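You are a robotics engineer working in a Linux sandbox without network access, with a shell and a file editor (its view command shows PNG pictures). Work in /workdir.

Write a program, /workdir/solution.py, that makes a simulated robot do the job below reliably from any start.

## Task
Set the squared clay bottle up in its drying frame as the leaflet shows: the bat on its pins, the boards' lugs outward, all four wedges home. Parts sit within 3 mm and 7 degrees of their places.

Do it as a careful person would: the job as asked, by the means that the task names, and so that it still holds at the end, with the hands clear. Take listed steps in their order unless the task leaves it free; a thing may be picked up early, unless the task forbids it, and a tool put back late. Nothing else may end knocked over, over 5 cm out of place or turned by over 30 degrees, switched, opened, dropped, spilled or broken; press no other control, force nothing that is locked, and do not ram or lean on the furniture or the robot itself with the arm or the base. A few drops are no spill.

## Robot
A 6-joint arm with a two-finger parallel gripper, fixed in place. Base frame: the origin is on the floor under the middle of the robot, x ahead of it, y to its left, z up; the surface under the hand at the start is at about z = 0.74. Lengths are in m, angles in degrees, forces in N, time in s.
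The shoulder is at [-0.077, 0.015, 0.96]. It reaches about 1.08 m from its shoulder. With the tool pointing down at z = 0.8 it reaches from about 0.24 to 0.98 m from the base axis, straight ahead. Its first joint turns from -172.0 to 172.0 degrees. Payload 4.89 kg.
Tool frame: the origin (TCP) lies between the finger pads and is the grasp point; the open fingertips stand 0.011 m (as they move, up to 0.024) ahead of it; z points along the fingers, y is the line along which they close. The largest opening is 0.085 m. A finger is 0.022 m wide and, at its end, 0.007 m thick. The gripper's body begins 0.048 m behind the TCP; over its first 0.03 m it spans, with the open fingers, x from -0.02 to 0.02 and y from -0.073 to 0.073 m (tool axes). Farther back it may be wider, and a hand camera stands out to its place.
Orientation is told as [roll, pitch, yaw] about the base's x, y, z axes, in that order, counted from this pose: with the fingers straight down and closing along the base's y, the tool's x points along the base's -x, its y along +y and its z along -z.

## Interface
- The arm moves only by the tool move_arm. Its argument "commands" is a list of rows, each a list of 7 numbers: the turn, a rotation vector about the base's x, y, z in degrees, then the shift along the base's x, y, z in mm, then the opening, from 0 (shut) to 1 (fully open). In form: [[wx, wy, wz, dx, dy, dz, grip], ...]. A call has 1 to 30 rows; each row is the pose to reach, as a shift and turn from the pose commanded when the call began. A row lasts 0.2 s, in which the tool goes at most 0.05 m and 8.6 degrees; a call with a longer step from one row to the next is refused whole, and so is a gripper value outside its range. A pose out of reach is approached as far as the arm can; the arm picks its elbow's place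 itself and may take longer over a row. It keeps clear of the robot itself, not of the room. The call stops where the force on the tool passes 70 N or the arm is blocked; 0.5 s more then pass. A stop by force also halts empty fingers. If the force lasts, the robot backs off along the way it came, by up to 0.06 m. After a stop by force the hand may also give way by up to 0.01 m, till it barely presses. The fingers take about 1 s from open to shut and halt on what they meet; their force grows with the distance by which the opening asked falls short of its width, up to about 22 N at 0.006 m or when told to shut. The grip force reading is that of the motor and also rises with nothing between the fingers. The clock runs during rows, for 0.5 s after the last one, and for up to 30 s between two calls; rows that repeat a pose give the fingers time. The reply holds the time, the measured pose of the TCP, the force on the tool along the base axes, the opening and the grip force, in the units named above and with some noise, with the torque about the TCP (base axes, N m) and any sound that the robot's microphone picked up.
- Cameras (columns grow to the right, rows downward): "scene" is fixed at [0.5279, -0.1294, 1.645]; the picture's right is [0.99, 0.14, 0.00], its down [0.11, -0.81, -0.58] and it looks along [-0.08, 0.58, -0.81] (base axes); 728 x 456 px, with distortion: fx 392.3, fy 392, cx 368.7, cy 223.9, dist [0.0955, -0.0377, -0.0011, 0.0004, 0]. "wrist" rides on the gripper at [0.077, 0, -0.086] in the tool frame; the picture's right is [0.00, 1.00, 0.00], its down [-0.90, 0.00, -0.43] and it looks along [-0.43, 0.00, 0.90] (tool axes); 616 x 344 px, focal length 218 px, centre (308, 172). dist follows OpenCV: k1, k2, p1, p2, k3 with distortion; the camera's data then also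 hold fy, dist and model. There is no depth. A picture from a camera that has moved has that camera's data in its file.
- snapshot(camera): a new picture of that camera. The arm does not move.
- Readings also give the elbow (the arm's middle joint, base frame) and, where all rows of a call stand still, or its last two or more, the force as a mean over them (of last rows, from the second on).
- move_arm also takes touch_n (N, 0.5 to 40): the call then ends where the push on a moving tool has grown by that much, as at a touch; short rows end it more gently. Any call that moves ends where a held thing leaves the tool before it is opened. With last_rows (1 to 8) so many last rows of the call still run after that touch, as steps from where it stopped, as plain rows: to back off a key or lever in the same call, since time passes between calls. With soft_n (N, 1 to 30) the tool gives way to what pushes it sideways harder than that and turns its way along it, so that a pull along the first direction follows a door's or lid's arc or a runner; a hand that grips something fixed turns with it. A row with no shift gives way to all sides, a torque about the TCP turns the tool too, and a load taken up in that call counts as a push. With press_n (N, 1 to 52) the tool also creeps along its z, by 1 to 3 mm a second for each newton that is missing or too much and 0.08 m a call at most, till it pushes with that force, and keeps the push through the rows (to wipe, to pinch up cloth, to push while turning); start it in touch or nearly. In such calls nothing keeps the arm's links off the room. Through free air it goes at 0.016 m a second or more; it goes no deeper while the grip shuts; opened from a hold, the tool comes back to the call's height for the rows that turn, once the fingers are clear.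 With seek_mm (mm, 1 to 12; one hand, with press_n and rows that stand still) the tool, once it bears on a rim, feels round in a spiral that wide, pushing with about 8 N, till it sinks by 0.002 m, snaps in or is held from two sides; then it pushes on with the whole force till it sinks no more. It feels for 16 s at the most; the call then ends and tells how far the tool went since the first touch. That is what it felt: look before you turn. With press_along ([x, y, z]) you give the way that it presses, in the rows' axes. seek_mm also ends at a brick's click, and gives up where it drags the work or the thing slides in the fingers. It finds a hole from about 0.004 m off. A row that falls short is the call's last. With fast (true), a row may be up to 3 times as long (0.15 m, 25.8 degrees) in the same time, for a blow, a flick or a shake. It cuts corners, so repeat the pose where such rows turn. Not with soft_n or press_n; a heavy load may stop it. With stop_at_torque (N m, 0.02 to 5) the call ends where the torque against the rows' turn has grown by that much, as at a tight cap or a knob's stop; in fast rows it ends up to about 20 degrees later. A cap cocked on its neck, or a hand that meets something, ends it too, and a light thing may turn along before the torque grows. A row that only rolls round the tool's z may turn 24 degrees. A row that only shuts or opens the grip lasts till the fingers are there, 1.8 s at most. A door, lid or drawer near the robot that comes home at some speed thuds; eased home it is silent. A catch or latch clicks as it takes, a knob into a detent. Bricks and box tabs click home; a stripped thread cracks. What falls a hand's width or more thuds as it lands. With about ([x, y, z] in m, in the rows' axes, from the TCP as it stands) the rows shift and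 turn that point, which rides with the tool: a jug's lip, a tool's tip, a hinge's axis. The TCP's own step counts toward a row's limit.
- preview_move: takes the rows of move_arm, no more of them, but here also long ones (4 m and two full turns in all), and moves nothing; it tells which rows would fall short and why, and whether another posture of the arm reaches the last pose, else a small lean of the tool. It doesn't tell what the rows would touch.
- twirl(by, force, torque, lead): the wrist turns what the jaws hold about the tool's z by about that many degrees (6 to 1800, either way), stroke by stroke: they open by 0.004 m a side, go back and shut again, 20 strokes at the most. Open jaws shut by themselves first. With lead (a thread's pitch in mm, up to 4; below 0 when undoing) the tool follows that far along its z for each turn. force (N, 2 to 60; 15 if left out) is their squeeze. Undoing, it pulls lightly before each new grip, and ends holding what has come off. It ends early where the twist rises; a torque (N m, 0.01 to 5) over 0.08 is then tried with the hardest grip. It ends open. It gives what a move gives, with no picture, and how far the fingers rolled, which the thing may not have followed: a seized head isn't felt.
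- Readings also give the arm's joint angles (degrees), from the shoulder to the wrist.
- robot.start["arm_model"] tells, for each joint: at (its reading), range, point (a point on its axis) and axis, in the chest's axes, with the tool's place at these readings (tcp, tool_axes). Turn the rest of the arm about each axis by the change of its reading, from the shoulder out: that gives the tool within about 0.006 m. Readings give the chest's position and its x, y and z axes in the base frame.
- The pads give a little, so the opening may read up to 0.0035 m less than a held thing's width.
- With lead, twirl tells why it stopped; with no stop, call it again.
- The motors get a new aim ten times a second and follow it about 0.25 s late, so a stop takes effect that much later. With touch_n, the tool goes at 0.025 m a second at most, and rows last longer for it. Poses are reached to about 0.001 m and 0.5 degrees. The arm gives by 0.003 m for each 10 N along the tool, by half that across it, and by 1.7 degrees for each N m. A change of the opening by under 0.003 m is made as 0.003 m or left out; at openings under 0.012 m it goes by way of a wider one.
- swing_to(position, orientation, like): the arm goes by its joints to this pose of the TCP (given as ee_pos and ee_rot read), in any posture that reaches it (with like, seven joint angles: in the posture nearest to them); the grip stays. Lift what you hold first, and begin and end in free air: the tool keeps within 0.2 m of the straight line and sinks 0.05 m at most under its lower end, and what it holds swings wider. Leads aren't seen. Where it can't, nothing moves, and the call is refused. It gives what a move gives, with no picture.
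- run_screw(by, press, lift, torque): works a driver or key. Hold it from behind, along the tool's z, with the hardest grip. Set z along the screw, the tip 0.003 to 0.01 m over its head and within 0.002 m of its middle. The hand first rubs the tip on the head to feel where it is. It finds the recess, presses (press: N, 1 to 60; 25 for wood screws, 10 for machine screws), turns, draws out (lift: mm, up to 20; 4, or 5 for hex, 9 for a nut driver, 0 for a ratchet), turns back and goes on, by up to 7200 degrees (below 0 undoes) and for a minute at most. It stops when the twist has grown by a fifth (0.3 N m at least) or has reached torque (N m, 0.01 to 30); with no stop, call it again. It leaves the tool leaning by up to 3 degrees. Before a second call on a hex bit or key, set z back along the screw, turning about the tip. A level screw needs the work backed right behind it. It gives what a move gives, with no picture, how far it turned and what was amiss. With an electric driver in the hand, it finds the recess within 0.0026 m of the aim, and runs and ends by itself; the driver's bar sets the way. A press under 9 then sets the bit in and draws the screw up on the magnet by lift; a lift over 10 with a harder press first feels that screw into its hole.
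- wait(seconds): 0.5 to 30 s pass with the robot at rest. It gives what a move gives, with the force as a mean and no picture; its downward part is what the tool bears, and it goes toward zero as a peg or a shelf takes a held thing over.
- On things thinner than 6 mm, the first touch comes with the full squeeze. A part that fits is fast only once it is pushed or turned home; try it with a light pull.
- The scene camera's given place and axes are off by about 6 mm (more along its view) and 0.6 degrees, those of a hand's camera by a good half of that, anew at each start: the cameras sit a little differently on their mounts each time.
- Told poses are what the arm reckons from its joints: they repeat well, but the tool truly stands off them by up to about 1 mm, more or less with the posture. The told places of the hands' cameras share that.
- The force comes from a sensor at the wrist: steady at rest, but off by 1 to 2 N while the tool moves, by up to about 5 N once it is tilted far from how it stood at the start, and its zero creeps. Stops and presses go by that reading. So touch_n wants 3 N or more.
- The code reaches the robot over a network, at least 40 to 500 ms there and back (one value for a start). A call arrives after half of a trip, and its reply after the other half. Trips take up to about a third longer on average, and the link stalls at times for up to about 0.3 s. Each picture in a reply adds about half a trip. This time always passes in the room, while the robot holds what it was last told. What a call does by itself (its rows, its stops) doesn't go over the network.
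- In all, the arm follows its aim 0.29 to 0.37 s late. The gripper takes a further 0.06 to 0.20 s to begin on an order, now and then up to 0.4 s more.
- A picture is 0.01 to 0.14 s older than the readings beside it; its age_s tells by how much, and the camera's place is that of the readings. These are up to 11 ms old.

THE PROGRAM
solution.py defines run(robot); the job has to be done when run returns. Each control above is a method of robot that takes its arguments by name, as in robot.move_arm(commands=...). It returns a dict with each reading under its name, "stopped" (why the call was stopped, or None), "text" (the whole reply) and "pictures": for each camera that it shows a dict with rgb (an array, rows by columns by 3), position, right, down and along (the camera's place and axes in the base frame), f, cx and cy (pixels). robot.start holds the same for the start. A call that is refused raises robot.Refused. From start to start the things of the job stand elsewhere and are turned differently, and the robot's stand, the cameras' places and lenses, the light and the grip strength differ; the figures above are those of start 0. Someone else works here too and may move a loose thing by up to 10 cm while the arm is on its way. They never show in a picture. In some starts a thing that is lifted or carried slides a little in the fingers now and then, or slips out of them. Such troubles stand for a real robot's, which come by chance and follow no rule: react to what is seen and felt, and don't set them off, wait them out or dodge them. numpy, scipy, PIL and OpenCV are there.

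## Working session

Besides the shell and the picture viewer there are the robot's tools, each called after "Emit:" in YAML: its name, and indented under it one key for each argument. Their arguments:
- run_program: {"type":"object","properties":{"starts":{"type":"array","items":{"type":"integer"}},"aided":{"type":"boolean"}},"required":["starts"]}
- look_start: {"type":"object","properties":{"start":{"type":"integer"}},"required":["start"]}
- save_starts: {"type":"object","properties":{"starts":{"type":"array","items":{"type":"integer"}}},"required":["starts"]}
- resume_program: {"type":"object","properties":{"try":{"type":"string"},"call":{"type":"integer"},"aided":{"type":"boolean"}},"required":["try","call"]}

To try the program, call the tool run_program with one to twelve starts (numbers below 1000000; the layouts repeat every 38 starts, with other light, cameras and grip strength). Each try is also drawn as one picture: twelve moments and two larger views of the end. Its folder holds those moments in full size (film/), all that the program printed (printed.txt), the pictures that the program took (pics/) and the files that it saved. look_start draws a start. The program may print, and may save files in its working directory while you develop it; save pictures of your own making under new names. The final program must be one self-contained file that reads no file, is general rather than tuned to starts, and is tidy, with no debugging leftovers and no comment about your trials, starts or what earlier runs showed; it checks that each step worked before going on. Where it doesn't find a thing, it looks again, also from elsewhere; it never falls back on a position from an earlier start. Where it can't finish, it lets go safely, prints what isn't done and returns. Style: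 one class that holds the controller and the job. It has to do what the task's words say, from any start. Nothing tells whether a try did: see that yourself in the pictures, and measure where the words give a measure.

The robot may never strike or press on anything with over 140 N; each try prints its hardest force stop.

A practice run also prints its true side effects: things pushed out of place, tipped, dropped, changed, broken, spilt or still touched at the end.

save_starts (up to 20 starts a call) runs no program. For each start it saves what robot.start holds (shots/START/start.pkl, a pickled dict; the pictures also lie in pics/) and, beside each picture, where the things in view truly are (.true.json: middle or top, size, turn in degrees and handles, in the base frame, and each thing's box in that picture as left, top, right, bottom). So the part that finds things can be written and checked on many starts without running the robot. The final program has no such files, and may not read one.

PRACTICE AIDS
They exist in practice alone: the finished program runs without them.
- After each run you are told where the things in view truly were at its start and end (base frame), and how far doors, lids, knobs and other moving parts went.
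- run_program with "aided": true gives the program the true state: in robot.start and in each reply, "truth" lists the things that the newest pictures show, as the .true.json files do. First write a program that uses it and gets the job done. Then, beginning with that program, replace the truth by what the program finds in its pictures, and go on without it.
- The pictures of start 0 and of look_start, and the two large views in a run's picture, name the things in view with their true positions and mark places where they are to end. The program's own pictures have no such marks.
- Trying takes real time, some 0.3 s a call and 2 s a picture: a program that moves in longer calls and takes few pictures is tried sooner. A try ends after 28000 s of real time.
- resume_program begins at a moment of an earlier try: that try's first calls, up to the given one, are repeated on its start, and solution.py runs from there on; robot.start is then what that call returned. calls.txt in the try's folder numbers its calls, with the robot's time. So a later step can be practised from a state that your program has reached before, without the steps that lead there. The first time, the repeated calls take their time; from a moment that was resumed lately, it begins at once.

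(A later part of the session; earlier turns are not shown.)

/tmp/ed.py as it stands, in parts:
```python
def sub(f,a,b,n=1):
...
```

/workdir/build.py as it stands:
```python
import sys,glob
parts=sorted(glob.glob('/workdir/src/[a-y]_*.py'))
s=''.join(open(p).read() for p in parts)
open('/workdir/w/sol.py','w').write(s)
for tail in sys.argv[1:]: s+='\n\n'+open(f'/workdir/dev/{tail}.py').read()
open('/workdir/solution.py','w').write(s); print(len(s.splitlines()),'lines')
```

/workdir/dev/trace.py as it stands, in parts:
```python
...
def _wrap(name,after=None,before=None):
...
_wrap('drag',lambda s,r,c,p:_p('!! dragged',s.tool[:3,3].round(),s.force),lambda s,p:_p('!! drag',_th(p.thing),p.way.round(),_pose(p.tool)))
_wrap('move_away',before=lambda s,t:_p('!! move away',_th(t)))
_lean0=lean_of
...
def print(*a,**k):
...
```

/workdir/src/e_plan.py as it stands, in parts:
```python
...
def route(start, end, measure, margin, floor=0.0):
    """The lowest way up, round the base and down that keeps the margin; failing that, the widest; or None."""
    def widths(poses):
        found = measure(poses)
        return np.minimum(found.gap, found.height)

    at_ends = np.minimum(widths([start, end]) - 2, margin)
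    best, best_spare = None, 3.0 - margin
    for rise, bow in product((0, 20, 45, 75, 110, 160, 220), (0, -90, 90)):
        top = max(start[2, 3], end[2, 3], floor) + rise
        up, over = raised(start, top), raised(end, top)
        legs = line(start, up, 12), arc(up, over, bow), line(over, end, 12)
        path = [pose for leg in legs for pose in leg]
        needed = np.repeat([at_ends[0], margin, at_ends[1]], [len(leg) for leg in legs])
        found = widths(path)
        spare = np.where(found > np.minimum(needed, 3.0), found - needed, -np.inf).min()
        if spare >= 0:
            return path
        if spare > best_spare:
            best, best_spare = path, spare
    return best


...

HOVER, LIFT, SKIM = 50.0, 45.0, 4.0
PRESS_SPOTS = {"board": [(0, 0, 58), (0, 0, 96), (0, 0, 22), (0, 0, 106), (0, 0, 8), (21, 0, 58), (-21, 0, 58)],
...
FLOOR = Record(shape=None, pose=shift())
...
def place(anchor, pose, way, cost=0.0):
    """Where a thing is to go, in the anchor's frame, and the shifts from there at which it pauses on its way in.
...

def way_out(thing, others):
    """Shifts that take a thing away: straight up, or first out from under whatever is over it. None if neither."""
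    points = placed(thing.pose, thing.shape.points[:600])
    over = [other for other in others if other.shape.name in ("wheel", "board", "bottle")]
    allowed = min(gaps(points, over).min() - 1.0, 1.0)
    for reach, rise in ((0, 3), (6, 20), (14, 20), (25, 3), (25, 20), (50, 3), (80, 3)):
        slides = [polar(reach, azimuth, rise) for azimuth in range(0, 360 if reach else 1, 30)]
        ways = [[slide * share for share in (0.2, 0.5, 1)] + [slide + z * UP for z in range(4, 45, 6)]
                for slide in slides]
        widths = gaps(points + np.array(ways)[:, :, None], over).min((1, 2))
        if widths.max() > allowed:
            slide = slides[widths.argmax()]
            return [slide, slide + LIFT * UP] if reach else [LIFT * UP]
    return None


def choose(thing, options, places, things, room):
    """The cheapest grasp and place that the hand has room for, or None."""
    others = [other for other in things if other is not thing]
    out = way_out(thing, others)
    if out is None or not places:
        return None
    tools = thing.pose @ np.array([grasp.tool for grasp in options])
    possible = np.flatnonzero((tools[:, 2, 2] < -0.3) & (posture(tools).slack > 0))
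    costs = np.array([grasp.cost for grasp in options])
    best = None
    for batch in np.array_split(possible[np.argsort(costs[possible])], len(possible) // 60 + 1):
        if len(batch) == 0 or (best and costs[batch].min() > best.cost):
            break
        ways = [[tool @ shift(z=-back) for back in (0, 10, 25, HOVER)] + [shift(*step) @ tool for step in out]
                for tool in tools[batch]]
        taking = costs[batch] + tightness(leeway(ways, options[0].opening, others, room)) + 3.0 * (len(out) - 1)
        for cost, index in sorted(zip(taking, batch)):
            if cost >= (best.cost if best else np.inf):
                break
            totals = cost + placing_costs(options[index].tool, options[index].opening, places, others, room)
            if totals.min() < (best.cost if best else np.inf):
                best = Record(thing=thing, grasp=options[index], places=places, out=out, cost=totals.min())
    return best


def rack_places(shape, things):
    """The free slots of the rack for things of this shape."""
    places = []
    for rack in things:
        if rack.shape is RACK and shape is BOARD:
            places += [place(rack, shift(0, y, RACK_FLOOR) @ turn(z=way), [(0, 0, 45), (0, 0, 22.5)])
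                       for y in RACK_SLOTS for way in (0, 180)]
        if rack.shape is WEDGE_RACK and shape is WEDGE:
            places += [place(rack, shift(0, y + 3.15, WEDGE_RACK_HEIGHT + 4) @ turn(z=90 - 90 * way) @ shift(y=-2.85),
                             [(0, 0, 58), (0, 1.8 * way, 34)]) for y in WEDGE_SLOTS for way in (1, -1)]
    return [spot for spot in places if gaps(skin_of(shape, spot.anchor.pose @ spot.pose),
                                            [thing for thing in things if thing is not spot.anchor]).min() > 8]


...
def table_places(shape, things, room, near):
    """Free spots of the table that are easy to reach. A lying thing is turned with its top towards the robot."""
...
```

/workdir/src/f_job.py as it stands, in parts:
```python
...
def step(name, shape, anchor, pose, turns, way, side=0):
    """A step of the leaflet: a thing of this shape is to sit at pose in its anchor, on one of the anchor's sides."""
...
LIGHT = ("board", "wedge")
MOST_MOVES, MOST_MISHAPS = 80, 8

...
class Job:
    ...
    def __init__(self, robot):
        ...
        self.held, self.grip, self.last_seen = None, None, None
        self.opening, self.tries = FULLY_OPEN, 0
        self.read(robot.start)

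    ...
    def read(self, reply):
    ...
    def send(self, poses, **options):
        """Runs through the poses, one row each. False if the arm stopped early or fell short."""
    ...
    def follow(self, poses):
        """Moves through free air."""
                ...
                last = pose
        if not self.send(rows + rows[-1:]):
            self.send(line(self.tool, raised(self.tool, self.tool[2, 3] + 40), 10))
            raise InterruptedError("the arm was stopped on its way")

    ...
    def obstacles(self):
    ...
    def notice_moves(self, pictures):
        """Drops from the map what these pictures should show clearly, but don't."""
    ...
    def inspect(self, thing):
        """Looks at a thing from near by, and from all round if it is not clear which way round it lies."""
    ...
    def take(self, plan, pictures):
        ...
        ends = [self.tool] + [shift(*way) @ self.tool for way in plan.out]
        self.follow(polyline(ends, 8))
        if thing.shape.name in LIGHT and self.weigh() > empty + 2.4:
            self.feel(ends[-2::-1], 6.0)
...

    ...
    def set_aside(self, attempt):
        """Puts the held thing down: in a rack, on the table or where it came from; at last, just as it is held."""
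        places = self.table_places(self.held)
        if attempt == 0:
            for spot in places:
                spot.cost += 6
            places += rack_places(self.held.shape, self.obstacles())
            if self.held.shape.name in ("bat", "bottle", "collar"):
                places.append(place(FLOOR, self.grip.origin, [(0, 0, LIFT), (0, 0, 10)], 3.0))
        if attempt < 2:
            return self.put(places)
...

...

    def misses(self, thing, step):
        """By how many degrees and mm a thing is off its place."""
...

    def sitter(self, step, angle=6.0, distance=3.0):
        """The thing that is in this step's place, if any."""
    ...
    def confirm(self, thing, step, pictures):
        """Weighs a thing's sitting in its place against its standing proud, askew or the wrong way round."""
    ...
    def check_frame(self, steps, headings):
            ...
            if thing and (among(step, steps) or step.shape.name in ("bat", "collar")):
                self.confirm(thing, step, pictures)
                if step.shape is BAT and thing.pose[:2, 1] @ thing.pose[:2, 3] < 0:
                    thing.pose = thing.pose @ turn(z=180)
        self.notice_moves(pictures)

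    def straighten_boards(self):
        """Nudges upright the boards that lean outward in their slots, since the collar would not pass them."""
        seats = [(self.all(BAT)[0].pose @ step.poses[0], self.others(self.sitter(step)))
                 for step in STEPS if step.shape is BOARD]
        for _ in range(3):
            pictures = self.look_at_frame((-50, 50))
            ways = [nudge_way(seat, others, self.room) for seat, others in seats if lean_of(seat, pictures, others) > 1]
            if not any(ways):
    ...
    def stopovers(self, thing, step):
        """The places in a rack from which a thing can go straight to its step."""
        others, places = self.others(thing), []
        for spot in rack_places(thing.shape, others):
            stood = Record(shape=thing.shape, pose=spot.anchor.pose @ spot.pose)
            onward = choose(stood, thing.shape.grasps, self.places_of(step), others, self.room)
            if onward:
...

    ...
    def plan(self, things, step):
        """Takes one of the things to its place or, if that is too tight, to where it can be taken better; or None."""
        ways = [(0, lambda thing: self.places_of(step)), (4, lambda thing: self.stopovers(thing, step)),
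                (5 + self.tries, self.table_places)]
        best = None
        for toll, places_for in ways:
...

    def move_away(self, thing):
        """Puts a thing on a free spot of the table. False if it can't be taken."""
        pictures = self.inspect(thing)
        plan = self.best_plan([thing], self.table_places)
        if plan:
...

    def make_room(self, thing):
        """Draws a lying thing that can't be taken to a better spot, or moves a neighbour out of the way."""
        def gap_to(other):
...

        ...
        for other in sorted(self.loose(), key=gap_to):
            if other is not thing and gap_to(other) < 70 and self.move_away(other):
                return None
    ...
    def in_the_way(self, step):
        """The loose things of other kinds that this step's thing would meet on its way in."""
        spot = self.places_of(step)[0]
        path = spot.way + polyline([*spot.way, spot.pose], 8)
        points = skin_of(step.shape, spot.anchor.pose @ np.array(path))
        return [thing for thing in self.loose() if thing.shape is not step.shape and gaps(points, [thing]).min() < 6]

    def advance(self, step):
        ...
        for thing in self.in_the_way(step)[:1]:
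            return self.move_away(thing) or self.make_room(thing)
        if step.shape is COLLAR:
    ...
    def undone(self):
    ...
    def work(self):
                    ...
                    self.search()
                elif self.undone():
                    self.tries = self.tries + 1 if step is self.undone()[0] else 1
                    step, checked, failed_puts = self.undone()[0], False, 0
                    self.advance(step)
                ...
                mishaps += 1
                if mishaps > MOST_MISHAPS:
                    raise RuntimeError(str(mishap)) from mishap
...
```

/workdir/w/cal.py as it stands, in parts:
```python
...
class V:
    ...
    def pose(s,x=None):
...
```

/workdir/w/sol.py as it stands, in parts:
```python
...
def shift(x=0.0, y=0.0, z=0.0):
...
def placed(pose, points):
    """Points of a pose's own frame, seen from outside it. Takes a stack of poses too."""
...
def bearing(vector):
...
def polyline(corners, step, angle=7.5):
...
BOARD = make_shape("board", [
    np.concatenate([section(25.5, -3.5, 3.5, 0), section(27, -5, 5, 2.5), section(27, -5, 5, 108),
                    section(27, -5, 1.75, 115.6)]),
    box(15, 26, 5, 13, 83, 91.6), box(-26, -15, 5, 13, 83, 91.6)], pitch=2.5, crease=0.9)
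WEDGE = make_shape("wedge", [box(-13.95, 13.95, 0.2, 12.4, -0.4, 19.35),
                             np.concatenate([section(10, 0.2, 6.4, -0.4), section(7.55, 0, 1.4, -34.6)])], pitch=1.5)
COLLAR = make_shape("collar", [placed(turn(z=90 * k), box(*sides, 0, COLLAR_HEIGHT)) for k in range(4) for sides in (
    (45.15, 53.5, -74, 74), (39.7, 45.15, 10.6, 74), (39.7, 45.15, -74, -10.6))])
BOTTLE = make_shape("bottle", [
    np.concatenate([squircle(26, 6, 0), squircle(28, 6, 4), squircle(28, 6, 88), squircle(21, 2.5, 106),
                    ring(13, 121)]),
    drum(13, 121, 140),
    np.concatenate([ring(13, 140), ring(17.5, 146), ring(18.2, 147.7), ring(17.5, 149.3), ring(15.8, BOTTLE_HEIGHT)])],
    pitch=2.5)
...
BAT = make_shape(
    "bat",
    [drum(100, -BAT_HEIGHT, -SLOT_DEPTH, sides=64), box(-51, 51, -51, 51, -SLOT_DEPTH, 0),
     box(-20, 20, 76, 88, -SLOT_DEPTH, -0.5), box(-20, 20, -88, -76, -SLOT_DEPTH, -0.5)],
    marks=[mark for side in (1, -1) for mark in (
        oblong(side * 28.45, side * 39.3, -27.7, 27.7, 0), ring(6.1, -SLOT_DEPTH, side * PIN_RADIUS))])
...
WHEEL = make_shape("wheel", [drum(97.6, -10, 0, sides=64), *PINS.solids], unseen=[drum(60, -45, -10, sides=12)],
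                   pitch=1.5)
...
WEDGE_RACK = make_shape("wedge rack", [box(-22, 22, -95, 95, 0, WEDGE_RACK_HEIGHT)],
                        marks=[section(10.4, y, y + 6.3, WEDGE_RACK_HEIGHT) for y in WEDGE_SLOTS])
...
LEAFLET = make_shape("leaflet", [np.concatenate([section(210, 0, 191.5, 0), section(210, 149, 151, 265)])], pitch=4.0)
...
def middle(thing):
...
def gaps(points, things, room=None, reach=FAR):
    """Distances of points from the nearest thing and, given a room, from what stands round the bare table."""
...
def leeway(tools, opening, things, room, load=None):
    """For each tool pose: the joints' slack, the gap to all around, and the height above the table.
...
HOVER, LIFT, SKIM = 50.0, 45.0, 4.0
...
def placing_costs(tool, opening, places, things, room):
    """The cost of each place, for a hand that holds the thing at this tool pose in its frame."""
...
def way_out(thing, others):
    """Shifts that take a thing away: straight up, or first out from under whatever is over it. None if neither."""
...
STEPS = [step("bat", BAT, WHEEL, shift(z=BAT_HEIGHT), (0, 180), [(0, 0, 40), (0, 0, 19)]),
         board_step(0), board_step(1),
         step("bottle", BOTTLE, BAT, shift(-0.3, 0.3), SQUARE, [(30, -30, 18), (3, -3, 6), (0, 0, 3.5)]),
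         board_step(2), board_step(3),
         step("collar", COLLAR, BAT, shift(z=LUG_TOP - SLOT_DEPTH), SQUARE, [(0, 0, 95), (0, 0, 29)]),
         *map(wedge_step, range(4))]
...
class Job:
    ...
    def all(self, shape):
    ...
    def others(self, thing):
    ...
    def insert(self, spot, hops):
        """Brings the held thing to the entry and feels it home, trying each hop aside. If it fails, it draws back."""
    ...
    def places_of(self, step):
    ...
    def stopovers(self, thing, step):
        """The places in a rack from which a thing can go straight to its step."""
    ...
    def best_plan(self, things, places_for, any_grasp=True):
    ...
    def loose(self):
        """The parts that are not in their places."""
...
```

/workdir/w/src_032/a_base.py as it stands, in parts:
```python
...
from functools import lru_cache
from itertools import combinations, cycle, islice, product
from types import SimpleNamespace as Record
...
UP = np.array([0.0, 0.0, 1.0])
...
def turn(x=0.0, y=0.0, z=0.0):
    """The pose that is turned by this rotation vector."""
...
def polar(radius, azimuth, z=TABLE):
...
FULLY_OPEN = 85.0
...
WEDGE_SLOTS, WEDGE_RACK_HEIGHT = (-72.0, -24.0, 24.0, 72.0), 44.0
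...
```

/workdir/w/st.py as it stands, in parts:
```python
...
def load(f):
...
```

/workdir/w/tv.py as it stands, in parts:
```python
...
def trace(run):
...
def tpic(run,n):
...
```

```bash
cd /workdir && cat > w/t_k2.py <<'E'
import sys; sys.path.insert(0,'/workdir/w')
from tv import *
p,K=tpic('034_start2019',433)
b=[t for t in K if t.shape is BOARD and abs(middle(t)[0]-455)<10 and middle(t)[2]<760][0]
out=way_out(b,[t for t in K if t is not b]); print(out)
pts=placed(b.pose,b.shape.points)
for q in polyline([shift()]+[shift(*o) for o in out],5):
    print(q[:3,3].round(1),{t.shape.name:round(float(gaps(pts+q[:3,3],[t]).min()),1) for t in K if t.shape in (BAT,) or t.shape is WHEEL} if 0 else [(t.shape.name,round(float(gaps(pts+q[:3,3],[t]).min()),1)) for t in K if t.shape is BAT or t.shape is WHEEL])
E
python w/t_k2.py; grep -n "!!\|=====\|found\|take" runs/034_start2020/trace.txt | cut -c1-200 | sed -n 48,90p
```

```text
[array([  7.  , -12.12,  20.  ]), array([  7.  , -12.12,  65.  ])]
[ 1.4 -2.4  4. ] [('wheel', 8.8), ('bat', 18.9)]
[ 2.8 -4.8  8. ] [('wheel', 4.8), ('bat', 14.9)]
[ 4.2 -7.3 12. ] [('wheel', 3.8), ('bat', 10.9)]
[ 5.6 -9.7 16. ] [('wheel', 6.1), ('bat', 6.9)]
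[  7.  -12.1  20. ] [('wheel', 8.8), ('bat', 6.3)]
[  7.  -12.1  25. ] [('wheel', 8.8), ('bat', 6.0)]
[  7.  -12.1  30. ] [('wheel', 8.8), ('bat', 6.0)]
[  7.  -12.1  35. ] [('wheel', 8.8), ('bat', 6.0)]
[  7.  -12.1  40. ] [('wheel', 10.0), ('bat', 6.0)]
[  7.  -12.1  45. ] [('wheel', 13.5), ('bat', 6.4)]
[  7.  -12.1  50. ] [('wheel', 16.5), ('bat', 9.6)]
[  7.  -12.1  55. ] [('wheel', 21.1), ('bat', 13.1)]
[  7.  -12.1  60. ] [('wheel', 22.4), ('bat', 17.0)]
[  7.  -12.1  65. ] [('wheel', 23.1), ('bat', 21.8)]
114:[376 t820] ===== bottle
116:[382 t832] take bottle cost 1.0 to bat grasp (0.0 0.0 147.1 | 90.0 -155.9 -0.0) out 1
124:[407 t872] ===== board 3
126:[412 t886] take board cost 7.8 to board rack grasp (0.0 -11.8 100.1 | -100.8 100.8 41.8) out 2
133:[436 t934] ===== board 3
135:[441 t944] take board cost 3.9 to bat grasp (0.0 8.0 113.9 | 127.3 127.3 0.0) out 1
144:[471 t1006] ===== board 4
146:[476 t1018] take board cost 12.8 to !! table grasp (0.0 -9.9 56.0 | -69.3 -69.3 -69.3) out 2
150:[488 t1046] !! lose board[654, 423, 812] 0.69 L99 t84
151:[488 t1046] !! say Trying again: (test) let the board fall.
152:[488 t1046] !! search [654. 423. 770.]
153:[494 t1057] found board[660, 420, 746] 0.69 L127 t84 | missing []
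154:[494 t1057] ===== board 4
156:[499 t1077] take board cost 8.0 to board rack grasp (0.0 -12.7 46.4 | -87.3 -87.3 -55.6) out 1
163:[523 t1123] ===== board 4
165:[529 t1136] take board cost 3.8 to bat grasp (0.0 14.1 112.9 | 117.6 117.6 -18.6) out 1
174:[560 t1199] ===== collar
175:[564 t1208]   lean 3.5 !!
177:[564 t1208]   lean 3.5 !!
178:[564 t1208]   lean 3.5 !!
184:[589 t1278] take collar cost 1.9 to bat grasp (-67.0 -46.6 26.5 | 180.0 -0.0 0.0) out 1
192:[617 t1342] ===== wedge 1
194:[623 t1354] take wedge cost 5.5 to collar grasp (0.0 13.0 27.5 | 127.3 127.3 0.0) out 1
198:[640 t1386]   hold same 0.41 slid 0.69 (0.1 -0.0 -1.3 | 0.7 0.3 0.8) chg (0.1 0.2 -1.7 | 0.8 0.1 0.4) w27.9 !! SLID
204:[652 t1413] ===== wedge 2
206:[658 t1426] take wedge cost 6.3 to collar grasp (0.0 13.0 27.5 | 127.3 127.3 0.0) out 1
216:[688 t1488] ===== wedge 3
218:[694 t1501] take wedge cost 5.8 to collar grasp (0.0 13.0 27.5 | 127.3 127.3 0.0) out 1
228:[722 t1552] ===== wedge 4
230:[728 t1565] take wedge cost 10.1 to wedge rack grasp (0.0 19.1 33.3 | 107.3 107.3 -33.8) out 1
237:[751 t1605] ===== wedge 4
239:[756 t1614] take wedge cost 10.1 to wedge rack grasp (0.0 19.1 33.3 | 107.3 107.3 -33.8) out 1
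246:[779 t1655] ===== wedge 4
248:[784 t1663] take wedge cost 10.1 to wedge rack grasp (0.0 19.1 33.3 | 107.3 107.3 -33.8) out 1
255:[807 t1703] ===== wedge 4
257:[812 t1712] take wedge cost 10.1 to wedge rack grasp (0.0 19.1 33.3 | 107.3 107.3 -33.8) out 1
264:[835 t1751] ===== wedge 4
266:[840 t1759] take wedge cost 10.1 to wedge rack grasp (0.0 19.1 33.3 | 107.3 107.3 -33.8) out 1
273:[863 t1799] ===== wedge 4
275:[868 t1807] take wedge cost 10.1 to wedge rack grasp (0.0 19.1 33.3 | 107.3 107.3 -33.8) out 1
280:[886 t1834]   kept 0.42 of 97 !!
282:[891 t1847] ===== wedge 4
284:[896 t1855] take wedge cost 10.1 to wedge rack grasp (0.0 19.1 33.3 | 107.3 107.3 -33.8) out 1
```

```bash
cd /workdir && grep -n "!!\|=====\|found\|take\|refit" runs/034_start2018/trace.txt | cut -c1-200 | tail -52 | head -40; cat w/mkstate.py; cat w/st.py
```

```text
113:[350 t720] take board cost 5.8 to board rack grasp (0.0 19.7 94.4 | 87.3 -87.3 55.6) out 1
120:[373 t763] ===== board 4
121:[379 t776] refit True board[740, 237, 806] 0.52 L69 t0 moved (-0.6 0.7 0.1 | 0.0 0.0 0.1)
122:[379 t776] take board cost 3.9 to bat grasp (0.0 14.1 112.9 | 117.6 117.6 -18.6) out 1
131:[407 t827] ===== collar
134:[411 t835]   lean 3.5 !!
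135:[411 t835]   lean 3.5 !!
140:[432 t891] refit True collar[722, 484, 748] 0.72 Linf t0 moved (-0.1 -0.1 -0.1 | -0.0 -0.0 -0.0)
141:[432 t891] take collar cost 1.8 to bat grasp (-46.6 -67.0 26.5 | 127.3 127.3 0.0) out 1
144:[442 t912] !! lose collar[721, 484, 870] 0.72 Linf t0
145:[442 t912] !! say Trying again: the collar slipped out of the fingers.
146:[442 t912] !! search [721. 484. 770.]
147:[448 t923] found collar[732, 473, 748] 0.64 Linf t0 | missing []
148:[448 t923] ===== collar
153:[458 t947] refit True collar[732, 473, 748] 0.71 Linf t0 moved (0.1 -0.0 0.0 | -0.0 -0.0 -0.0)
154:[458 t947] take collar cost 1.8 to bat grasp (-46.6 67.0 26.5 | 127.3 -127.3 -0.0) out 1
157:[469 t972] !! lose collar[620, 384, 988] 0.71 Linf t0
158:[469 t972] !! say Trying again: (test) let the collar fall.
159:[469 t972] !! search [620. 384. 770.]
160:[475 t984] found collar[628, 409, 748] 0.62 Linf t0 | missing []
161:[475 t984] ===== collar
166:[485 t1009] refit True collar[628, 409, 748] 0.68 Linf t0 moved (0.1 -0.2 -0.0 | -0.0 0.0 -0.0)
167:[485 t1009] take collar cost 1.8 to bat grasp (46.6 -67.0 26.5 | 127.3 127.3 0.0) out 1
170:[499 t1038] !! lose collar[447, 448, 989] 0.68 Linf t0
171:[499 t1038] !! say Trying again: (test) let the collar fall.
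172:[499 t1038] !! search [447. 448. 770.]
173:[505 t1048] found collar[457, 454, 901] 0.65 Linf t32~ | missing []
174:[510 t1078] refit True collar[457, 454, 901] 0.64 Linf t32~ moved (-0.1 -0.2 0.1 | 0.1 0.1 -0.0)
175:[510 t1078] ===== collar
180:[518 t1096] refit True collar[457, 454, 901] 0.64 Linf t32~ moved (0.0 0.2 -0.4 | 0.0 -0.0 0.0)
181:[518 t1096] !! make room collar[457, 454, 901] 0.64 Linf t32~
182:[518 t1096] !! say Trying again: there is no room to take the collar.
183:[518 t1096] ===== collar
188:[526 t1115] refit True collar[457, 454, 901] 0.65 Linf t32~ moved (0.3 -0.1 0.1 | -0.0 -0.0 0.0)
189:[526 t1115] !! make room collar[457, 454, 901] 0.65 Linf t32~
190:[526 t1115] !! say Trying again: there is no room to take the collar.
191:[526 t1115] ===== collar
196:[534 t1134] refit True collar[457, 454, 901] 0.64 Linf t32~ moved (-0.3 0.1 0.2 | -0.0 0.1 0.0)
197:[534 t1134] !! make room collar[457, 454, 901] 0.64 Linf t32~
198:[534 t1134] !! say Trying again: there is no room to take the collar.
"""mkstate.py run n ... : replays a run's survey for the room map, takes the things from the trace at picture n -> w/case_<start>_<n>.pkl"""
import sys,pickle; sys.path.insert(0,'/workdir/w')
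from replay import replay
from rl import readlog,eepose
run=sys.argv[1]; d,L=readlog(run); T={e['n']:e for e in pickle.load(open(d+'/trace.pkl','rb'))}
first=min(n for n,e in T.items() if e['by']=='refit')
leaf=next((t for n,kw,r in L if not isinstance(r,str) for t in r.get('truth') or [] if t['name']=='leaflet'),None)
J=replay(run,first,own=True)['J']
for n in map(int,sys.argv[2:]):
    e=T[n]
    pickle.dump(dict(leaf=leaf,room=J.room,tool=e['tool'],things=[(s,p,sc,True) for s,p,sc,h in e['things']]),open('/workdir/w/case_%s_%d.pkl'%(run.split('start')[1],n),'wb'))
import sys; sys.path.insert(0,'/workdir/w')
from rl import *
ALL={s.name:s for s in (BOARD,WEDGE,COLLAR,BOTTLE,BAT,WHEEL,STAND,RACK,WEDGE_RACK,LEAFLET)}
def load(f):
    S=pickle.load(open(f,'rb')); J=Job.__new__(Job); J.held=None; J.tries=1; J.room=S['room']; J.tool=S['tool']; J.opening=39.
    J.things=[Record(shape=ALL[n],pose=p,score=s,level=l,lead=50) for n,p,s,l in S['things']]; return J
def draw(J,f='w/m1.png',sc=4):
    r=J.room; im=np.zeros(r.clear.shape+(3,),np.uint8); im[r.clear>0]=(70,70,70); im[r.inside>0]=(120,140,160)
    im=cv2.resize(im,None,fx=sc,fy=sc,interpolation=cv2.INTER_NEAREST)
    for t in J.things:
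        for s in t.shape.solids:
            p=((placed(t.pose,s)[:,:2]-r.corner)/r.step+.5)*sc; cv2.polylines(im,[cv2.convexHull(p.round().astype(np.int32))],True,(0,0,255) if t.shape is WEDGE else (255,255,255),1)
    cv2.imwrite(f,im[::-1])
```

```bash
cd /workdir && python build.py log trace && time python w/mkstate.py 034_start2020 728 2>&1 | tail -3; time python w/mkstate.py 034_start2018 518 2>&1 | tail -3;  time python w/mkstate.py 034_start2019 428 1101 2>&1 | tail -3; time python w/mkstate.py 034_start2015 345 2>&1 | tail -3; ls w/case_*
```

```text
2134 lines
stop at 32 move_arm
stop at 31 move_arm
stop at 32 move_arm
stop at 32 move_arm
w/case_2001_30.pkl
w/case_2002_30.pkl
w/case_2003_30.pkl
w/case_2004_29.pkl
w/case_2005_29.pkl
w/case_2006_29.pkl
w/case_2007_29.pkl
w/case_2007_445.pkl
w/case_2008_29.pkl
w/case_2009_1015.pkl
w/case_2009_29.pkl
w/case_2009_963.pkl
w/case_2009_989.pkl
w/case_2010_30.pkl
w/case_2011_30.pkl
w/case_2011_334.pkl
w/case_2012_1179.pkl
w/case_2012_30.pkl
w/case_2013_30.pkl
w/case_2013_656.pkl
w/case_2013_673.pkl
w/case_2013_735.pkl
w/case_2014_29.pkl
w/case_2015_345.pkl
w/case_2018_518.pkl
w/case_2019_1101.pkl
w/case_2019_428.pkl
w/case_2020_728.pkl
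real	0m28.780s
user	0m29.291s
sys	0m0.462s

real	0m27.732s
user	0m28.265s
sys	0m0.355s

real	0m26.874s
user	0m27.710s
sys	0m0.327s

real	0m27.013s
user	0m27.685s
sys	0m0.308s
```

```bash
cd /workdir && cat > w/t_k3.py <<'E'
import sys; sys.path.insert(0,'/workdir/w')
from st import *
J=load('w/case_2019_428.pkl')
b=[t for t in J.things if t.shape is BOARD and middle(t)[2]<760][0]
out=way_out(b,J.others(b)); print(out)
pts=placed(b.pose,b.shape.points)
print([(t.shape.name,round(float(min(gaps(pts+q[:3,3],[t]).min() for q in polyline([shift()]+[shift(*o) for o in out],2))),1)) for t in J.things if t.shape is BAT or t.shape is WHEEL])
J=load('w/case_2020_728.pkl'); st=STEPS[-1]
w=[t for t in J.loose() if t.shape is WEDGE][0]
print(middle(w),[ (t.shape.name,middle(t).round()) for t in J.things if t.shape in (WEDGE_RACK,LEAFLET,WHEEL)] if 0 else '')
for name,pf,ag in (('direct',lambda t:J.places_of(st),False),('direct any',lambda t:J.places_of(st),True),('stop',lambda t:J.stopovers(t,st),True),('table',J.table_places,True)):
    p=J.best_plan([w],pf,ag); print(name,p and (round(p.cost,2),p.grasp.tool[:3,3].round(1)))
for s in J.stopovers(w,st): print((s.anchor.pose@s.pose)[:3,3].round(1),round(bearing((s.anchor.pose@s.pose)[:,1])),round(s.cost,2))
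print(w.pose[:3,3].round(1),round(bearing(w.pose[:,1])))
for g in WEDGE.grasps:
    tool=w.pose@g.tool
    f=leeway([[tool@shift(z=-b) for b in (0,10,25,HOVER)]+[shift(z=LIFT)@tool]],g.opening,J.others(w),J.room)
    print(round(g.cost,1),f.gap.round(1),f.slack.round(1),placing_costs(g.tool,g.opening,J.places_of(st),J.others(w),J.room))
E
python w/t_k3.py
```

```text
[array([ 3. , -5.2, 20. ]), array([ 3. , -5.2, 65. ])]
[('wheel', -0.1), ('bat', -1.8)]
[237.96 827.02 776.45] 
direct (np.float64(10.29), array([ 0. , 13. , 27.5]))
direct any (np.float64(3.51), array([ 0. , 19.1, 33.3]))
stop (np.float64(6.12), array([ 0. , 19.1, 33.3]))
table (np.float64(4.5), array([ 0. , 19.1, 33.3]))
[241.4 832.2 788.3] -123 3.32
[238.3 827.5 788.3] 57 5.45
[215.2 792.  788.3] -123 3.32
[212.1 787.2 788.3] 57 3.76
[189.  751.8 788.3] -123 3.32
[185.9 747.  788.3] 57 3.71
[162.8 711.6 788.3] -123 3.33
[159.7 706.8 788.3] 57 3.66
[241.3 832.2 784.1] -123
0.0 [[ 4.7 14.7 29.7 40.  40. ]] [[37.9 37.5 36.7 35.2 35.6]] [7.66]
0.0 [[ 4.7 14.7 29.7 40.  40. ]] [[5.5 5.5 5.5 5.5 5.5]] [10.31]
1.2 [[ 2.4 12.2 26.9 40.  40. ]] [[52.8 53.1 53.4 53.6 51.3]] [4.28]
1.2 [[ 2.4 12.2 26.9 40.  40. ]] [[6.  6.1 6.1 6.2 6. ]] [6.77]
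2.4 [[ 0.2  9.3 23.  40.  40. ]] [[54.7 54.6 54.6 54.5 54.7]] [3.69]
2.4 [[ 0.2  9.3 23.  40.  40. ]] [[6.1 6.2 6.3 6.4 6.1]] [6.]
```

```bash
cd /workdir && cat > w/t_k4.py <<'E'
import sys; sys.path.insert(0,'/workdir/w')
from st import *
J=load('w/case_2018_518.pkl'); st=STEPS[6]
c=J.all(COLLAR)[0]; O=J.others(c)
print('out',way_out(c,O))
pts=placed(c.pose,c.shape.points)
for z in range(0,70,5):
    print(z,[(t.shape.name,round(float(gaps(pts+[0,0,z],[t]).min()),1)) for t in O if t.shape in (BOTTLE,) or (t.shape is BOARD)] if 0 else [round(float(gaps(pts+[0,0,z],[t]).min()),1) for t in O if t.shape is BOTTLE or t.shape is BOARD])
for g in COLLAR.grasps:
    tool=c.pose@g.tool
    f=leeway([[tool@shift(z=-b) for b in (0,10,25,HOVER)]+[shift(z=LIFT)@tool]],g.opening,O,J.room)
    print(round(g.cost,1),f.gap.round(1),f.slack.round(1).min(),placing_costs(g.tool,g.opening,J.places_of(st),O,J.room).round(1))
E
python w/t_k4.py; python w/zoom.py 034_start2018:518:457,454,901:110 034_start2018:516:457,454,901:110
```

```text
out None
0 [1.1, -0.2, 3.2, 6.0, -0.3]
5 [3.6, 0.1, -1.7, 9.6, 1.1]
10 [4.7, 0.1, -2.3, 12.8, 1.1]
15 [4.7, 0.2, 2.7, 15.4, 1.1]
20 [4.5, 1.5, 4.7, 18.2, 1.4]
25 [1.5, 2.8, 4.7, 21.6, 3.3]
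30 [-0.3, 4.2, 5.0, 24.9, 4.6]
35 [1.1, 6.6, 7.0, 27.7, 6.3]
40 [3.3, 9.2, 8.9, 31.0, 8.9]
45 [5.6, 12.6, 10.8, 40.0, 12.0]
50 [7.9, 16.0, 13.6, 40.0, 15.4]
55 [11.6, 18.6, 17.4, 40.0, 18.4]
60 [16.2, 21.8, 20.9, 40.0, 21.2]
65 [20.9, 26.0, 25.9, 40.0, 26.0]
0.7 [[ 8.6 13.8 20.6 28.9 24.2]] 31.5 [1.8 1.4 1.3 1.5]
0.0 [[ 8.6 13.8 20.6 28.9 24.2]] 31.5 [1.5 1.4 inf 1.5]
0.7 [[-3.1 -0.3  5.8 11.2 25.1]] 42.9 [1.4 1.3 1.5 1.8]
0.0 [[-40. -40. -40. -40. -40.]] -1.7 [1.4 inf 1.5 1.5]
0.7 [[18.  23.3 28.3 38.1 36.3]] 45.2 [1.3 1.5 1.8 1.4]
0.0 [[18.  23.3 28.3 38.1 36.3]] 45.2 [inf 1.5 1.5 1.4]
0.7 [[13.  18.3 26.2 39.5 22.5]] 3.2 [1.5 1.8 1.4 1.3]
0.0 [[13.  18.3 26.2 39.5 22.5]] 28.8 [1.5 1.5 1.4 inf]
0.0 [[ 9.3 13.8 20.8 30.2 24.2]] 33.6 [1.6 1.4 1.5 1.5]
0.7 [[ 9.3 13.8 20.8 30.2 24.2]] 33.6 [1.4 1.4 inf 1.5]
0.0 [[12.  17.3 25.3 38.1 22.5]] 27.3 [1.4 1.5 1.5 1.6]
0.7 [[-40. -40. -40. -40. -40.]] -2.3 [1.4 inf 1.5 1.4]
0.0 [[18.4 21.7 26.7 34.8 34.5]] 46.0 [1.5 1.5 1.6 1.4]
0.7 [[18.4 21.7 26.7 34.8 34.5]] 46.0 [inf 1.5 1.4 1.4]
0.0 [[-3.   0.9  8.1 14.  26. ]] 4.7 [1.5 1.6 1.4 1.5]
0.7 [[-3.   0.9  8.1 14.  26. ]] 42.3 [1.5 1.4 1.4 inf]
```

View /workdir/w/m1.png

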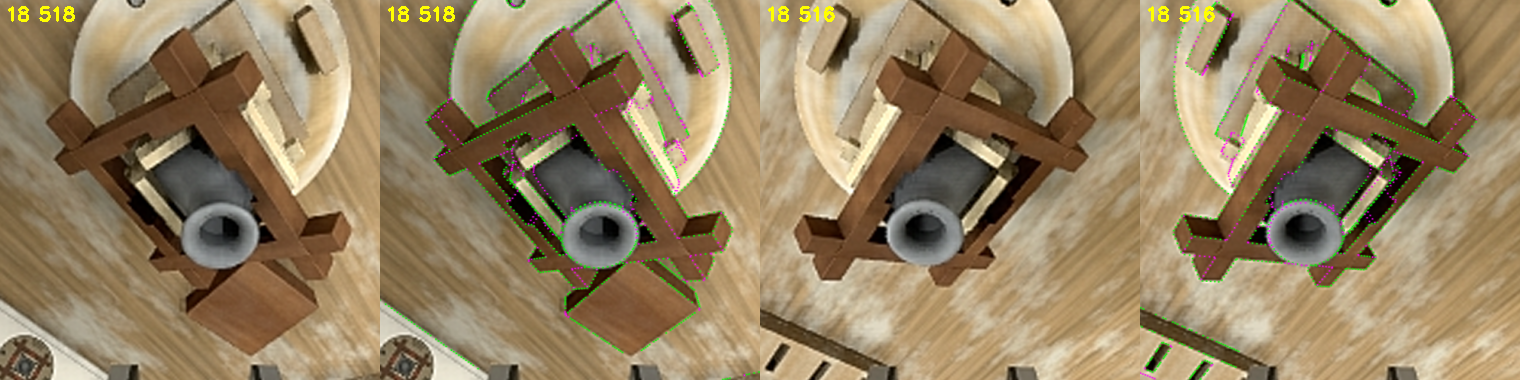

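```bash
cd /workdir && cp -r src w/src_034 && cat > w/e1.py <<'E'
import sys; sys.path.insert(0,'/workdir/w')
from ed import *
P,F='/workdir/src/e_plan.py','/workdir/src/f_job.py'
s=open(P).read()
a=s.index('def way_out(thing, others):'); b=s.index('def choose(thing')
s=s[:a]+'''def way_out(thing, others):
    """Shifts that take a thing away: straight up, as out of a slot, or first out from under whatever is over it.
    The shortest way that keeps well clear; failing that, the widest; or None."""
    points = placed(thing.pose, thing.shape.points[:600])
    if gaps(points, others).min() < -4:
        return [LIFT * UP]
    over = [other for other in others if other.shape.name in ("wheel", "bat", "board", "bottle")]
    needed = np.array([[min(gaps(points, [other]).min() - 1.0, 5.0)] for other in over])
    best, best_spare = None, -np.inf
    for reach, rise in [(0, 0), *product((3, 6, 10, 15, 25, 50, 80), (20, 10, 3))]:
        slides = [polar(reach, azimuth, rise) for azimuth in range(0, 360 if reach else 1, 30)]
        ways = np.array([[*np.linspace(0, slide, 8), *np.linspace(slide, slide + LIFT * UP, 12)] for slide in slides])
        found = np.array([gaps(points + ways[:, :, None], [other]).min((1, 2)) for other in over])
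        spares = np.where(found > np.minimum(needed, 0.0), found - needed, -np.inf).min(0)
        if spares.max() > best_spare + 0.3:
            slide, best_spare = slides[spares.argmax()], spares.max()
            best = [slide, slide + LIFT * UP] if reach else [LIFT * UP]
        if best_spare > -0.3:
            break
    return best


'''+s[b:]
open(P,'w').write(s)
sub(P,'''    at_ends = np.minimum(widths([start, end]) - 2, margin)
    best,''','''    at_ends = np.minimum(widths([start, end]) - 2, margin)
    if at_ends[1] < -3:
        return None
    best,''')
sub(P,'HOVER, LIFT, SKIM = 50.0, 45.0, 4.0','HOVER, LIFT, SKIM, WEDGE_DROP = 50.0, 45.0, 4.0, 4.0')
sub(P,'''            places += [place(rack, shift(0, y + 3.15, WEDGE_RACK_HEIGHT + 4) @ turn(z=90 - 90 * way) @ shift(y=-2.85),
                             [(0, 0, 58), (0, 1.8 * way, 34)]) for y in WEDGE_SLOTS for way in (1, -1)]''',
'''            height = WEDGE_RACK_HEIGHT + WEDGE_DROP
            places += [place(rack, shift(0, y + 3.15, height) @ turn(z=90 - 90 * way) @ shift(y=-2.85),
                             [(0, 0, 58), (0, 1.8 * way, 34)]) for y in WEDGE_SLOTS for way in (1, -1)]''')
sub(F,'''        self.follow(polyline(ends, 8))
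        if thing.shape.name in LIGHT''','''        for end in ends[1:]:
            self.follow([end])
        if thing.shape.name in LIGHT''')
sub(F,'''        others, places = self.others(thing), []
        for spot in rack_places(thing.shape, others):
            stood = Record(shape=thing.shape, pose=spot.anchor.pose @ spot.pose)''',
'''        others, places = self.others(thing), []
        drop = shift(z=-WEDGE_DROP * (thing.shape is WEDGE))
        for spot in rack_places(thing.shape, others):
            stood = Record(shape=thing.shape, pose=drop @ spot.anchor.pose @ spot.pose)''')
sub(F,'''        """Takes one of the things to its place or, if that is too tight, to where it can be taken better; or None."""
        ways = [(0, lambda thing: self.places_of(step)), (4, lambda thing: self.stopovers(thing, step)),
                (5 + self.tries, self.table_places)]''',
'''        """Takes one of the things to its place or, if that is too tight, to where it can be taken better; or None.
        Each try at a step makes such detours dearer."""
        ways = [(0, lambda thing: self.places_of(step)), (4 * self.tries, lambda thing: self.stopovers(thing, step)),
                (5 * self.tries + 1, self.table_places)]''')
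sub(F,'''                self.confirm(thing, step, pictures)
                if step.shape is BAT and thing.pose[:2, 1] @ thing.pose[:2, 3] < 0:
                    thing.pose = thing.pose @ turn(z=180)
        self.notice_moves(pictures)
''','''                self.confirm(thing, step, pictures)
        self.notice_moves(pictures)

    def face_bat(self):
        """The bat is alike from both ends. Its first side is the one that has the work furthest, else the far one."""
        def rank(pose):
            bat.pose = pose
            return [self.sitter(step) is not None for step in STEPS], pose[:2, 1] @ pose[:2, 3]

        bat = self.all(BAT)[0]
        bat.pose = max(bat.pose, bat.pose @ turn(z=180), key=rank)
''')
sub(F,'''    def move_away(self, thing):
        """Puts a thing on a free spot of the table. False if it can't be taken."""
        pictures = self.inspect(thing)
        plan = self.best_plan([thing], self.table_places)''','''    def move_away(self, thing, places_for):
        """Puts a thing out of the way. False if it can't be taken."""
        pictures = self.inspect(thing)
        plan = self.best_plan([thing], places_for)''')
sub(F,'gap_to(other) < 70 and self.move_away(other):','gap_to(other) < 70 and self.move_away(other, self.table_places):')
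sub(F,'return self.move_away(thing) or self.make_room(thing)','return self.move_away(thing, self.spare_places) or self.make_room(thing)')
sub(F,'''        places = self.table_places(self.held)
        if attempt == 0:
            for spot in places:
                spot.cost += 6
            places += rack_places(self.held.shape, self.obstacles())
            if self.held.shape.name in ("bat", "bottle", "collar"):
                places.append(place(FLOOR, self.grip.origin, [(0, 0, LIFT), (0, 0, 10)], 3.0))
''','''        places = self.table_places(self.held) if attempt else self.spare_places(self.held)
        if attempt == 0 and self.held.shape.name in ("bat", "bottle", "collar"):
            places.append(place(FLOOR, self.grip.origin, [(0, 0, LIFT), (0, 0, 10)], 3.0))
''')
sub(F,'''    def misses(self, thing, step):''','''    def spare_places(self, thing):
        """Where a thing can wait: in its rack for choice, else on the table."""
        places = self.table_places(thing)
        for spot in places:
            spot.cost += 6
        return places + rack_places(thing.shape, self.others(thing))

    def misses(self, thing, step):''')
sub(F,'''        """The loose things of other kinds that this step's thing would meet on its way in."""
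''','''        """The loose things of other kinds that this step's thing would meet on its way in.
        If later steps have shut that way, their things as well, the last first."""
''')
sub(F,'''        return [thing for thing in self.loose() if thing.shape is not step.shape and gaps(points, [thing]).min() < 6]
''','''        loose = [thing for thing in self.loose() if thing.shape is not step.shape and gaps(points, [thing]).min() < 6]
        later = list(filter(None, map(self.sitter, takewhile(lambda other: other is not step, STEPS[::-1]))))
        return loose + later if gaps(points, later).min() < -3 else loose
''')
sub('/workdir/src/a_base.py','from itertools import combinations, cycle, islice, product','from itertools import combinations, cycle, islice, product, takewhile')
sub(F,'''                elif self.undone():
                    self.tries''','''                elif self.undone():
                    self.face_bat()
                    self.tries''')
sub(F,'''        if not self.send(rows + rows[-1:]):
''','''        if not self.send(rows + rows[-1:]):
            self.knocks += 1
''')
sub(F,'self.opening, self.tries = FULLY_OPEN, 0','self.opening, self.tries, self.knocks = FULLY_OPEN, 0, 0')
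sub(F,'MOST_MOVES, MOST_MISHAPS = 80, 8','MOST_MOVES, MOST_MISHAPS, MOST_KNOCKS = 80, 8, 2')
sub(F,'if mishaps > MOST_MISHAPS:','if mishaps > MOST_MISHAPS or self.knocks > MOST_KNOCKS:')
sub('/workdir/dev/trace.py',"_wrap('move_away',before=lambda s,t:","_wrap('move_away',before=lambda s,t,*a:")
E
cat w/ed.py; python w/e1.py && python build.py log trace
cat > w/t_k5.py <<'E'
import sys; sys.path.insert(0,'/workdir/w')
from st import *
J=load('w/case_2019_428.pkl')
b=[t for t in J.things if t.shape is BOARD and middle(t)[2]<760][0]
t0=time.time(); out=way_out(b,J.others(b)); print(out,time.time()-t0)
pts=placed(b.pose,b.shape.points)
print([(t.shape.name,round(float(min(gaps(pts+q[:3,3],[t]).min() for q in polyline([shift()]+[shift(*o) for o in out],1))),1)) for t in J.things if t.shape is BAT or t.shape is WHEEL])
p=J.plan([b],STEPS[5]); print('plan',p and p.cost)
J=load('w/case_2018_518.pkl'); c=J.all(COLLAR)[0]
t0=time.time(); out=way_out(c,J.others(c)); print(out,time.time()-t0)
if out:
    pts=placed(c.pose,c.shape.points); print(min(gaps(pts+q[:3,3],J.others(c)).min() for q in polyline([shift()]+[shift(*o) for o in out],1)))
    p=J.plan([c],STEPS[6]); print('plan',p and (p.cost,getattr(p.places[0].anchor.shape,'name','table')))
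J=load('w/case_2020_728.pkl'); w=[t for t in J.loose() if t.shape is WEDGE][0]
for J.tries in (1,2):
    p=J.plan([w],STEPS[-1]); print('plan',p and (p.cost,getattr(p.places[0].anchor.shape,'name','table')))
for f in ('2015_345','2019_1101'):
    J=load(f'w/case_{f}.pkl'); J.face_bat(); print([s.name for s in J.undone()])
    for k in range(9):
        W=J.in_the_way(J.undone()[0]); print([(t.shape.name,middle(t).round().tolist()) for t in W[:1]],len(W),end=' ')
        if not W: break
        t0=time.time(); p=J.best_plan(W[:1],J.spare_places)
        if not p: print('NO PLAN'); break
        c=placing_costs(p.grasp.tool,p.grasp.opening,p.places,J.others(W[0]),J.room); s=p.places[c.argmin()]
        print('cost %.1f'%p.cost,getattr(s.anchor.shape,'name','table'),len(p.out),'%.1fs'%(time.time()-t0)); W[0].pose=s.anchor.pose@s.pose
    print()
E
python w/t_k5.py
```

```text
def sub(f,a,b,n=1):
    f='/workdir/'+f; s=open(f).read(); assert s.count(a)>=1,(f,a); open(f,'w').write(s.replace(a,b,n))
def cut(f,a,b,new):
    """replace from the start of a up to (not including) b"""
    f='/workdir/'+f; s=open(f).read(); i=s.index(a); j=s.index(b,i+len(a)) if b else len(s); open(f,'w').write(s[:i]+new+s[j:])
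[array([ 3. , -5.2, 20. ]), array([ 3. , -5.2, 65. ])] 0.013815879821777344
[('wheel', -0.3), ('bat', -1.8)]
plan 12.793845389502
None 0.3555576801300049
plan (np.float64(10.12101108192029), 'wedge rack')
plan (np.float64(10.12101108192029), 'wedge rack')Traceback (most recent call last):
  File "/workdir/w/e1.py", line 30, in <module>
    sub(P,'''    at_ends = np.minimum(widths([start, end]) - 2, margin)
    ~~~^^^^^^^^^^^^^^^^^^^^^^^^^^^^^^^^^^^^^^^^^^^^^^^^^^^^^^^^^^^^^^^^
        best,''','''    at_ends = np.minimum(widths([start, end]) - 2, margin)
        ^^^^^^^^^^^^^^^^^^^^^^^^^^^^^^^^^^^^^^^^^^^^^^^^^^^^^^^^^^^^^^^^^^^^^^
        if at_ends[1] < -3:
        ^^^^^^^^^^^^^^^^^^^
            return None
            ^^^^^^^^^^^
        best,''')
        ^^^^^^^^^
  File "/workdir/w/ed.py", line 2, in sub
    f='/workdir/'+f; s=open(f).read(); assert s.count(a)>=1,(f,a); open(f,'w').write(s.replace(a,b,n))
                       ~~~~^^^
FileNotFoundError: [Errno 2] No such file or directory: '/workdir//workdir/src/e_plan.py'
Traceback (most recent call last):
  File "/workdir/w/t_k5.py", line 18, in <module>
    J=load(f'w/case_{f}.pkl'); J.face_bat(); print([s.name for s in J.undone()])
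                               ^^^^^^^^^^
AttributeError: 'Job' object has no attribute 'face_bat'
```

```bash
cd /workdir && sed -i "s#f='/workdir/'+f;#f=f if f[0]=='/' else '/workdir/'+f;#" w/ed.py && python w/e1.py && python build.py log trace && python w/t_k5.py
```

```text
2161 lines
[array([  7.5 , -12.99,  10.  ]), array([  7.5 , -12.99,  55.  ])] 0.6960055828094482
[('wheel', 6.2), ('bat', 7.1)]
plan 12.792007709281792
None 3.064122438430786
plan (np.float64(10.285224810502351), 'collar')
plan (np.float64(10.285224810502351), 'collar')
['bottle', 'board 4', 'collar', 'wedge 1', 'wedge 2', 'wedge 3', 'wedge 4']
[('board', [419.0, 419.0, 852.0])] 1 cost 1.8 board rack 1 1.5s
[] 0 
['bottle']
[('wedge', [343.0, 548.0, 894.0])] 7 cost 2.8 wedge rack 1 1.0s
[('wedge', [408.0, 547.0, 894.0])] 6 cost 2.9 wedge rack 1 0.4s
[('wedge', [408.0, 485.0, 894.0])] 5 cost 2.8 wedge rack 1 1.1s
[('wedge', [344.0, 484.0, 894.0])] 4 cost 2.9 wedge rack 1 0.7s
[('collar', [376.0, 516.0, 893.0])] 3 cost 9.6 table 1 0.2s
[('board', [402.0, 489.0, 851.0])] 2 cost 3.3 board rack 1 1.8s
[('board', [348.0, 489.0, 851.0])] 1 cost 1.8 board rack 1 1.1s
[] 0 
```

```bash
cd /workdir && cat > w/t_k6.py <<'E'
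import sys; sys.path.insert(0,'/workdir/w')
from st import *
J=load('w/case_2018_518.pkl'); c=J.all(COLLAR)[0]; O=[t for t in J.others(c) if t.shape.name in ("wheel","bat","board","bottle")]
pts=placed(c.pose,c.shape.points[:600]); print(len(c.shape.points),[round(float(gaps(pts,[o]).min()),1) for o in O])
for reach,rise in [(0,0),*product((3,6,10,15),(30,20,10,3))]:
    slides=[polar(reach,a,rise) for a in range(0,360 if reach else 1,30)]
    ways=np.array([[*np.linspace(0,s,8),*np.linspace(s,s+LIFT*UP,12)] for s in slides])
    f=gaps(pts+ways[:,:,None],O).min((1,2)); print(reach,rise,f.argmax()*30,f.max().round(1))
print(c.pose[:3,2])
p=np.zeros(3)
for k in range(16):
    st=np.array([polar(r,a,4) for r in (0,2,4) for a in range(0,360,30)])
    g=gaps(pts+(p+st)[:,None],O).min(1)-0.1*norm(st[:,:2],axis=1); p=p+st[g.argmax()]; print(p.round(1),g.max().round(1),end='; ')
E
python w/t_k6.py
```

```text
928 [40.0, 40.0, 1.1, -0.2, 3.3, 6.1, -0.3]
0 0 0 -3.1
3 30 60 -2.3
3 20 30 -2.3
3 10 60 -1.9
3 3 90 -1.1
6 30 330 -2.8
6 20 60 -2.6
6 10 210 -2.1
6 3 210 -1.0
10 30 120 -3.0
10 20 60 -4.3
10 10 60 -3.6
10 3 330 -4.6
15 30 300 -4.3
15 20 270 -4.7
15 10 300 -4.9
15 3 240 -4.9
[0.38 0.37 0.85]
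[2.  3.5 4. ] -0.3; [2.  3.5 8. ] 0.1; [ 2.   3.5 12. ] 0.1; [ 1.   1.7 16. ] 0.4; [ 1.   1.7 20. ] 1.5; [-1.  -1.7 24. ] 2.4; [-2.7 -0.7 28. ] 2.2; [-2.7 -0.7 32. ] 2.2; [-2.7 -0.7 36. ] 3.8; [-2.7 -0.7 40. ] 5.4; [-2.7 -2.7 44. ] 7.5; [-4.5 -1.7 48. ] 10.2; [-3.5 -3.5 52. ] 12.8; [-4.5 -5.2 56. ] 16.6; [-5.5 -3.5 60. ] 18.4; [-3.7 -2.5 64. ] 21.4; 
```

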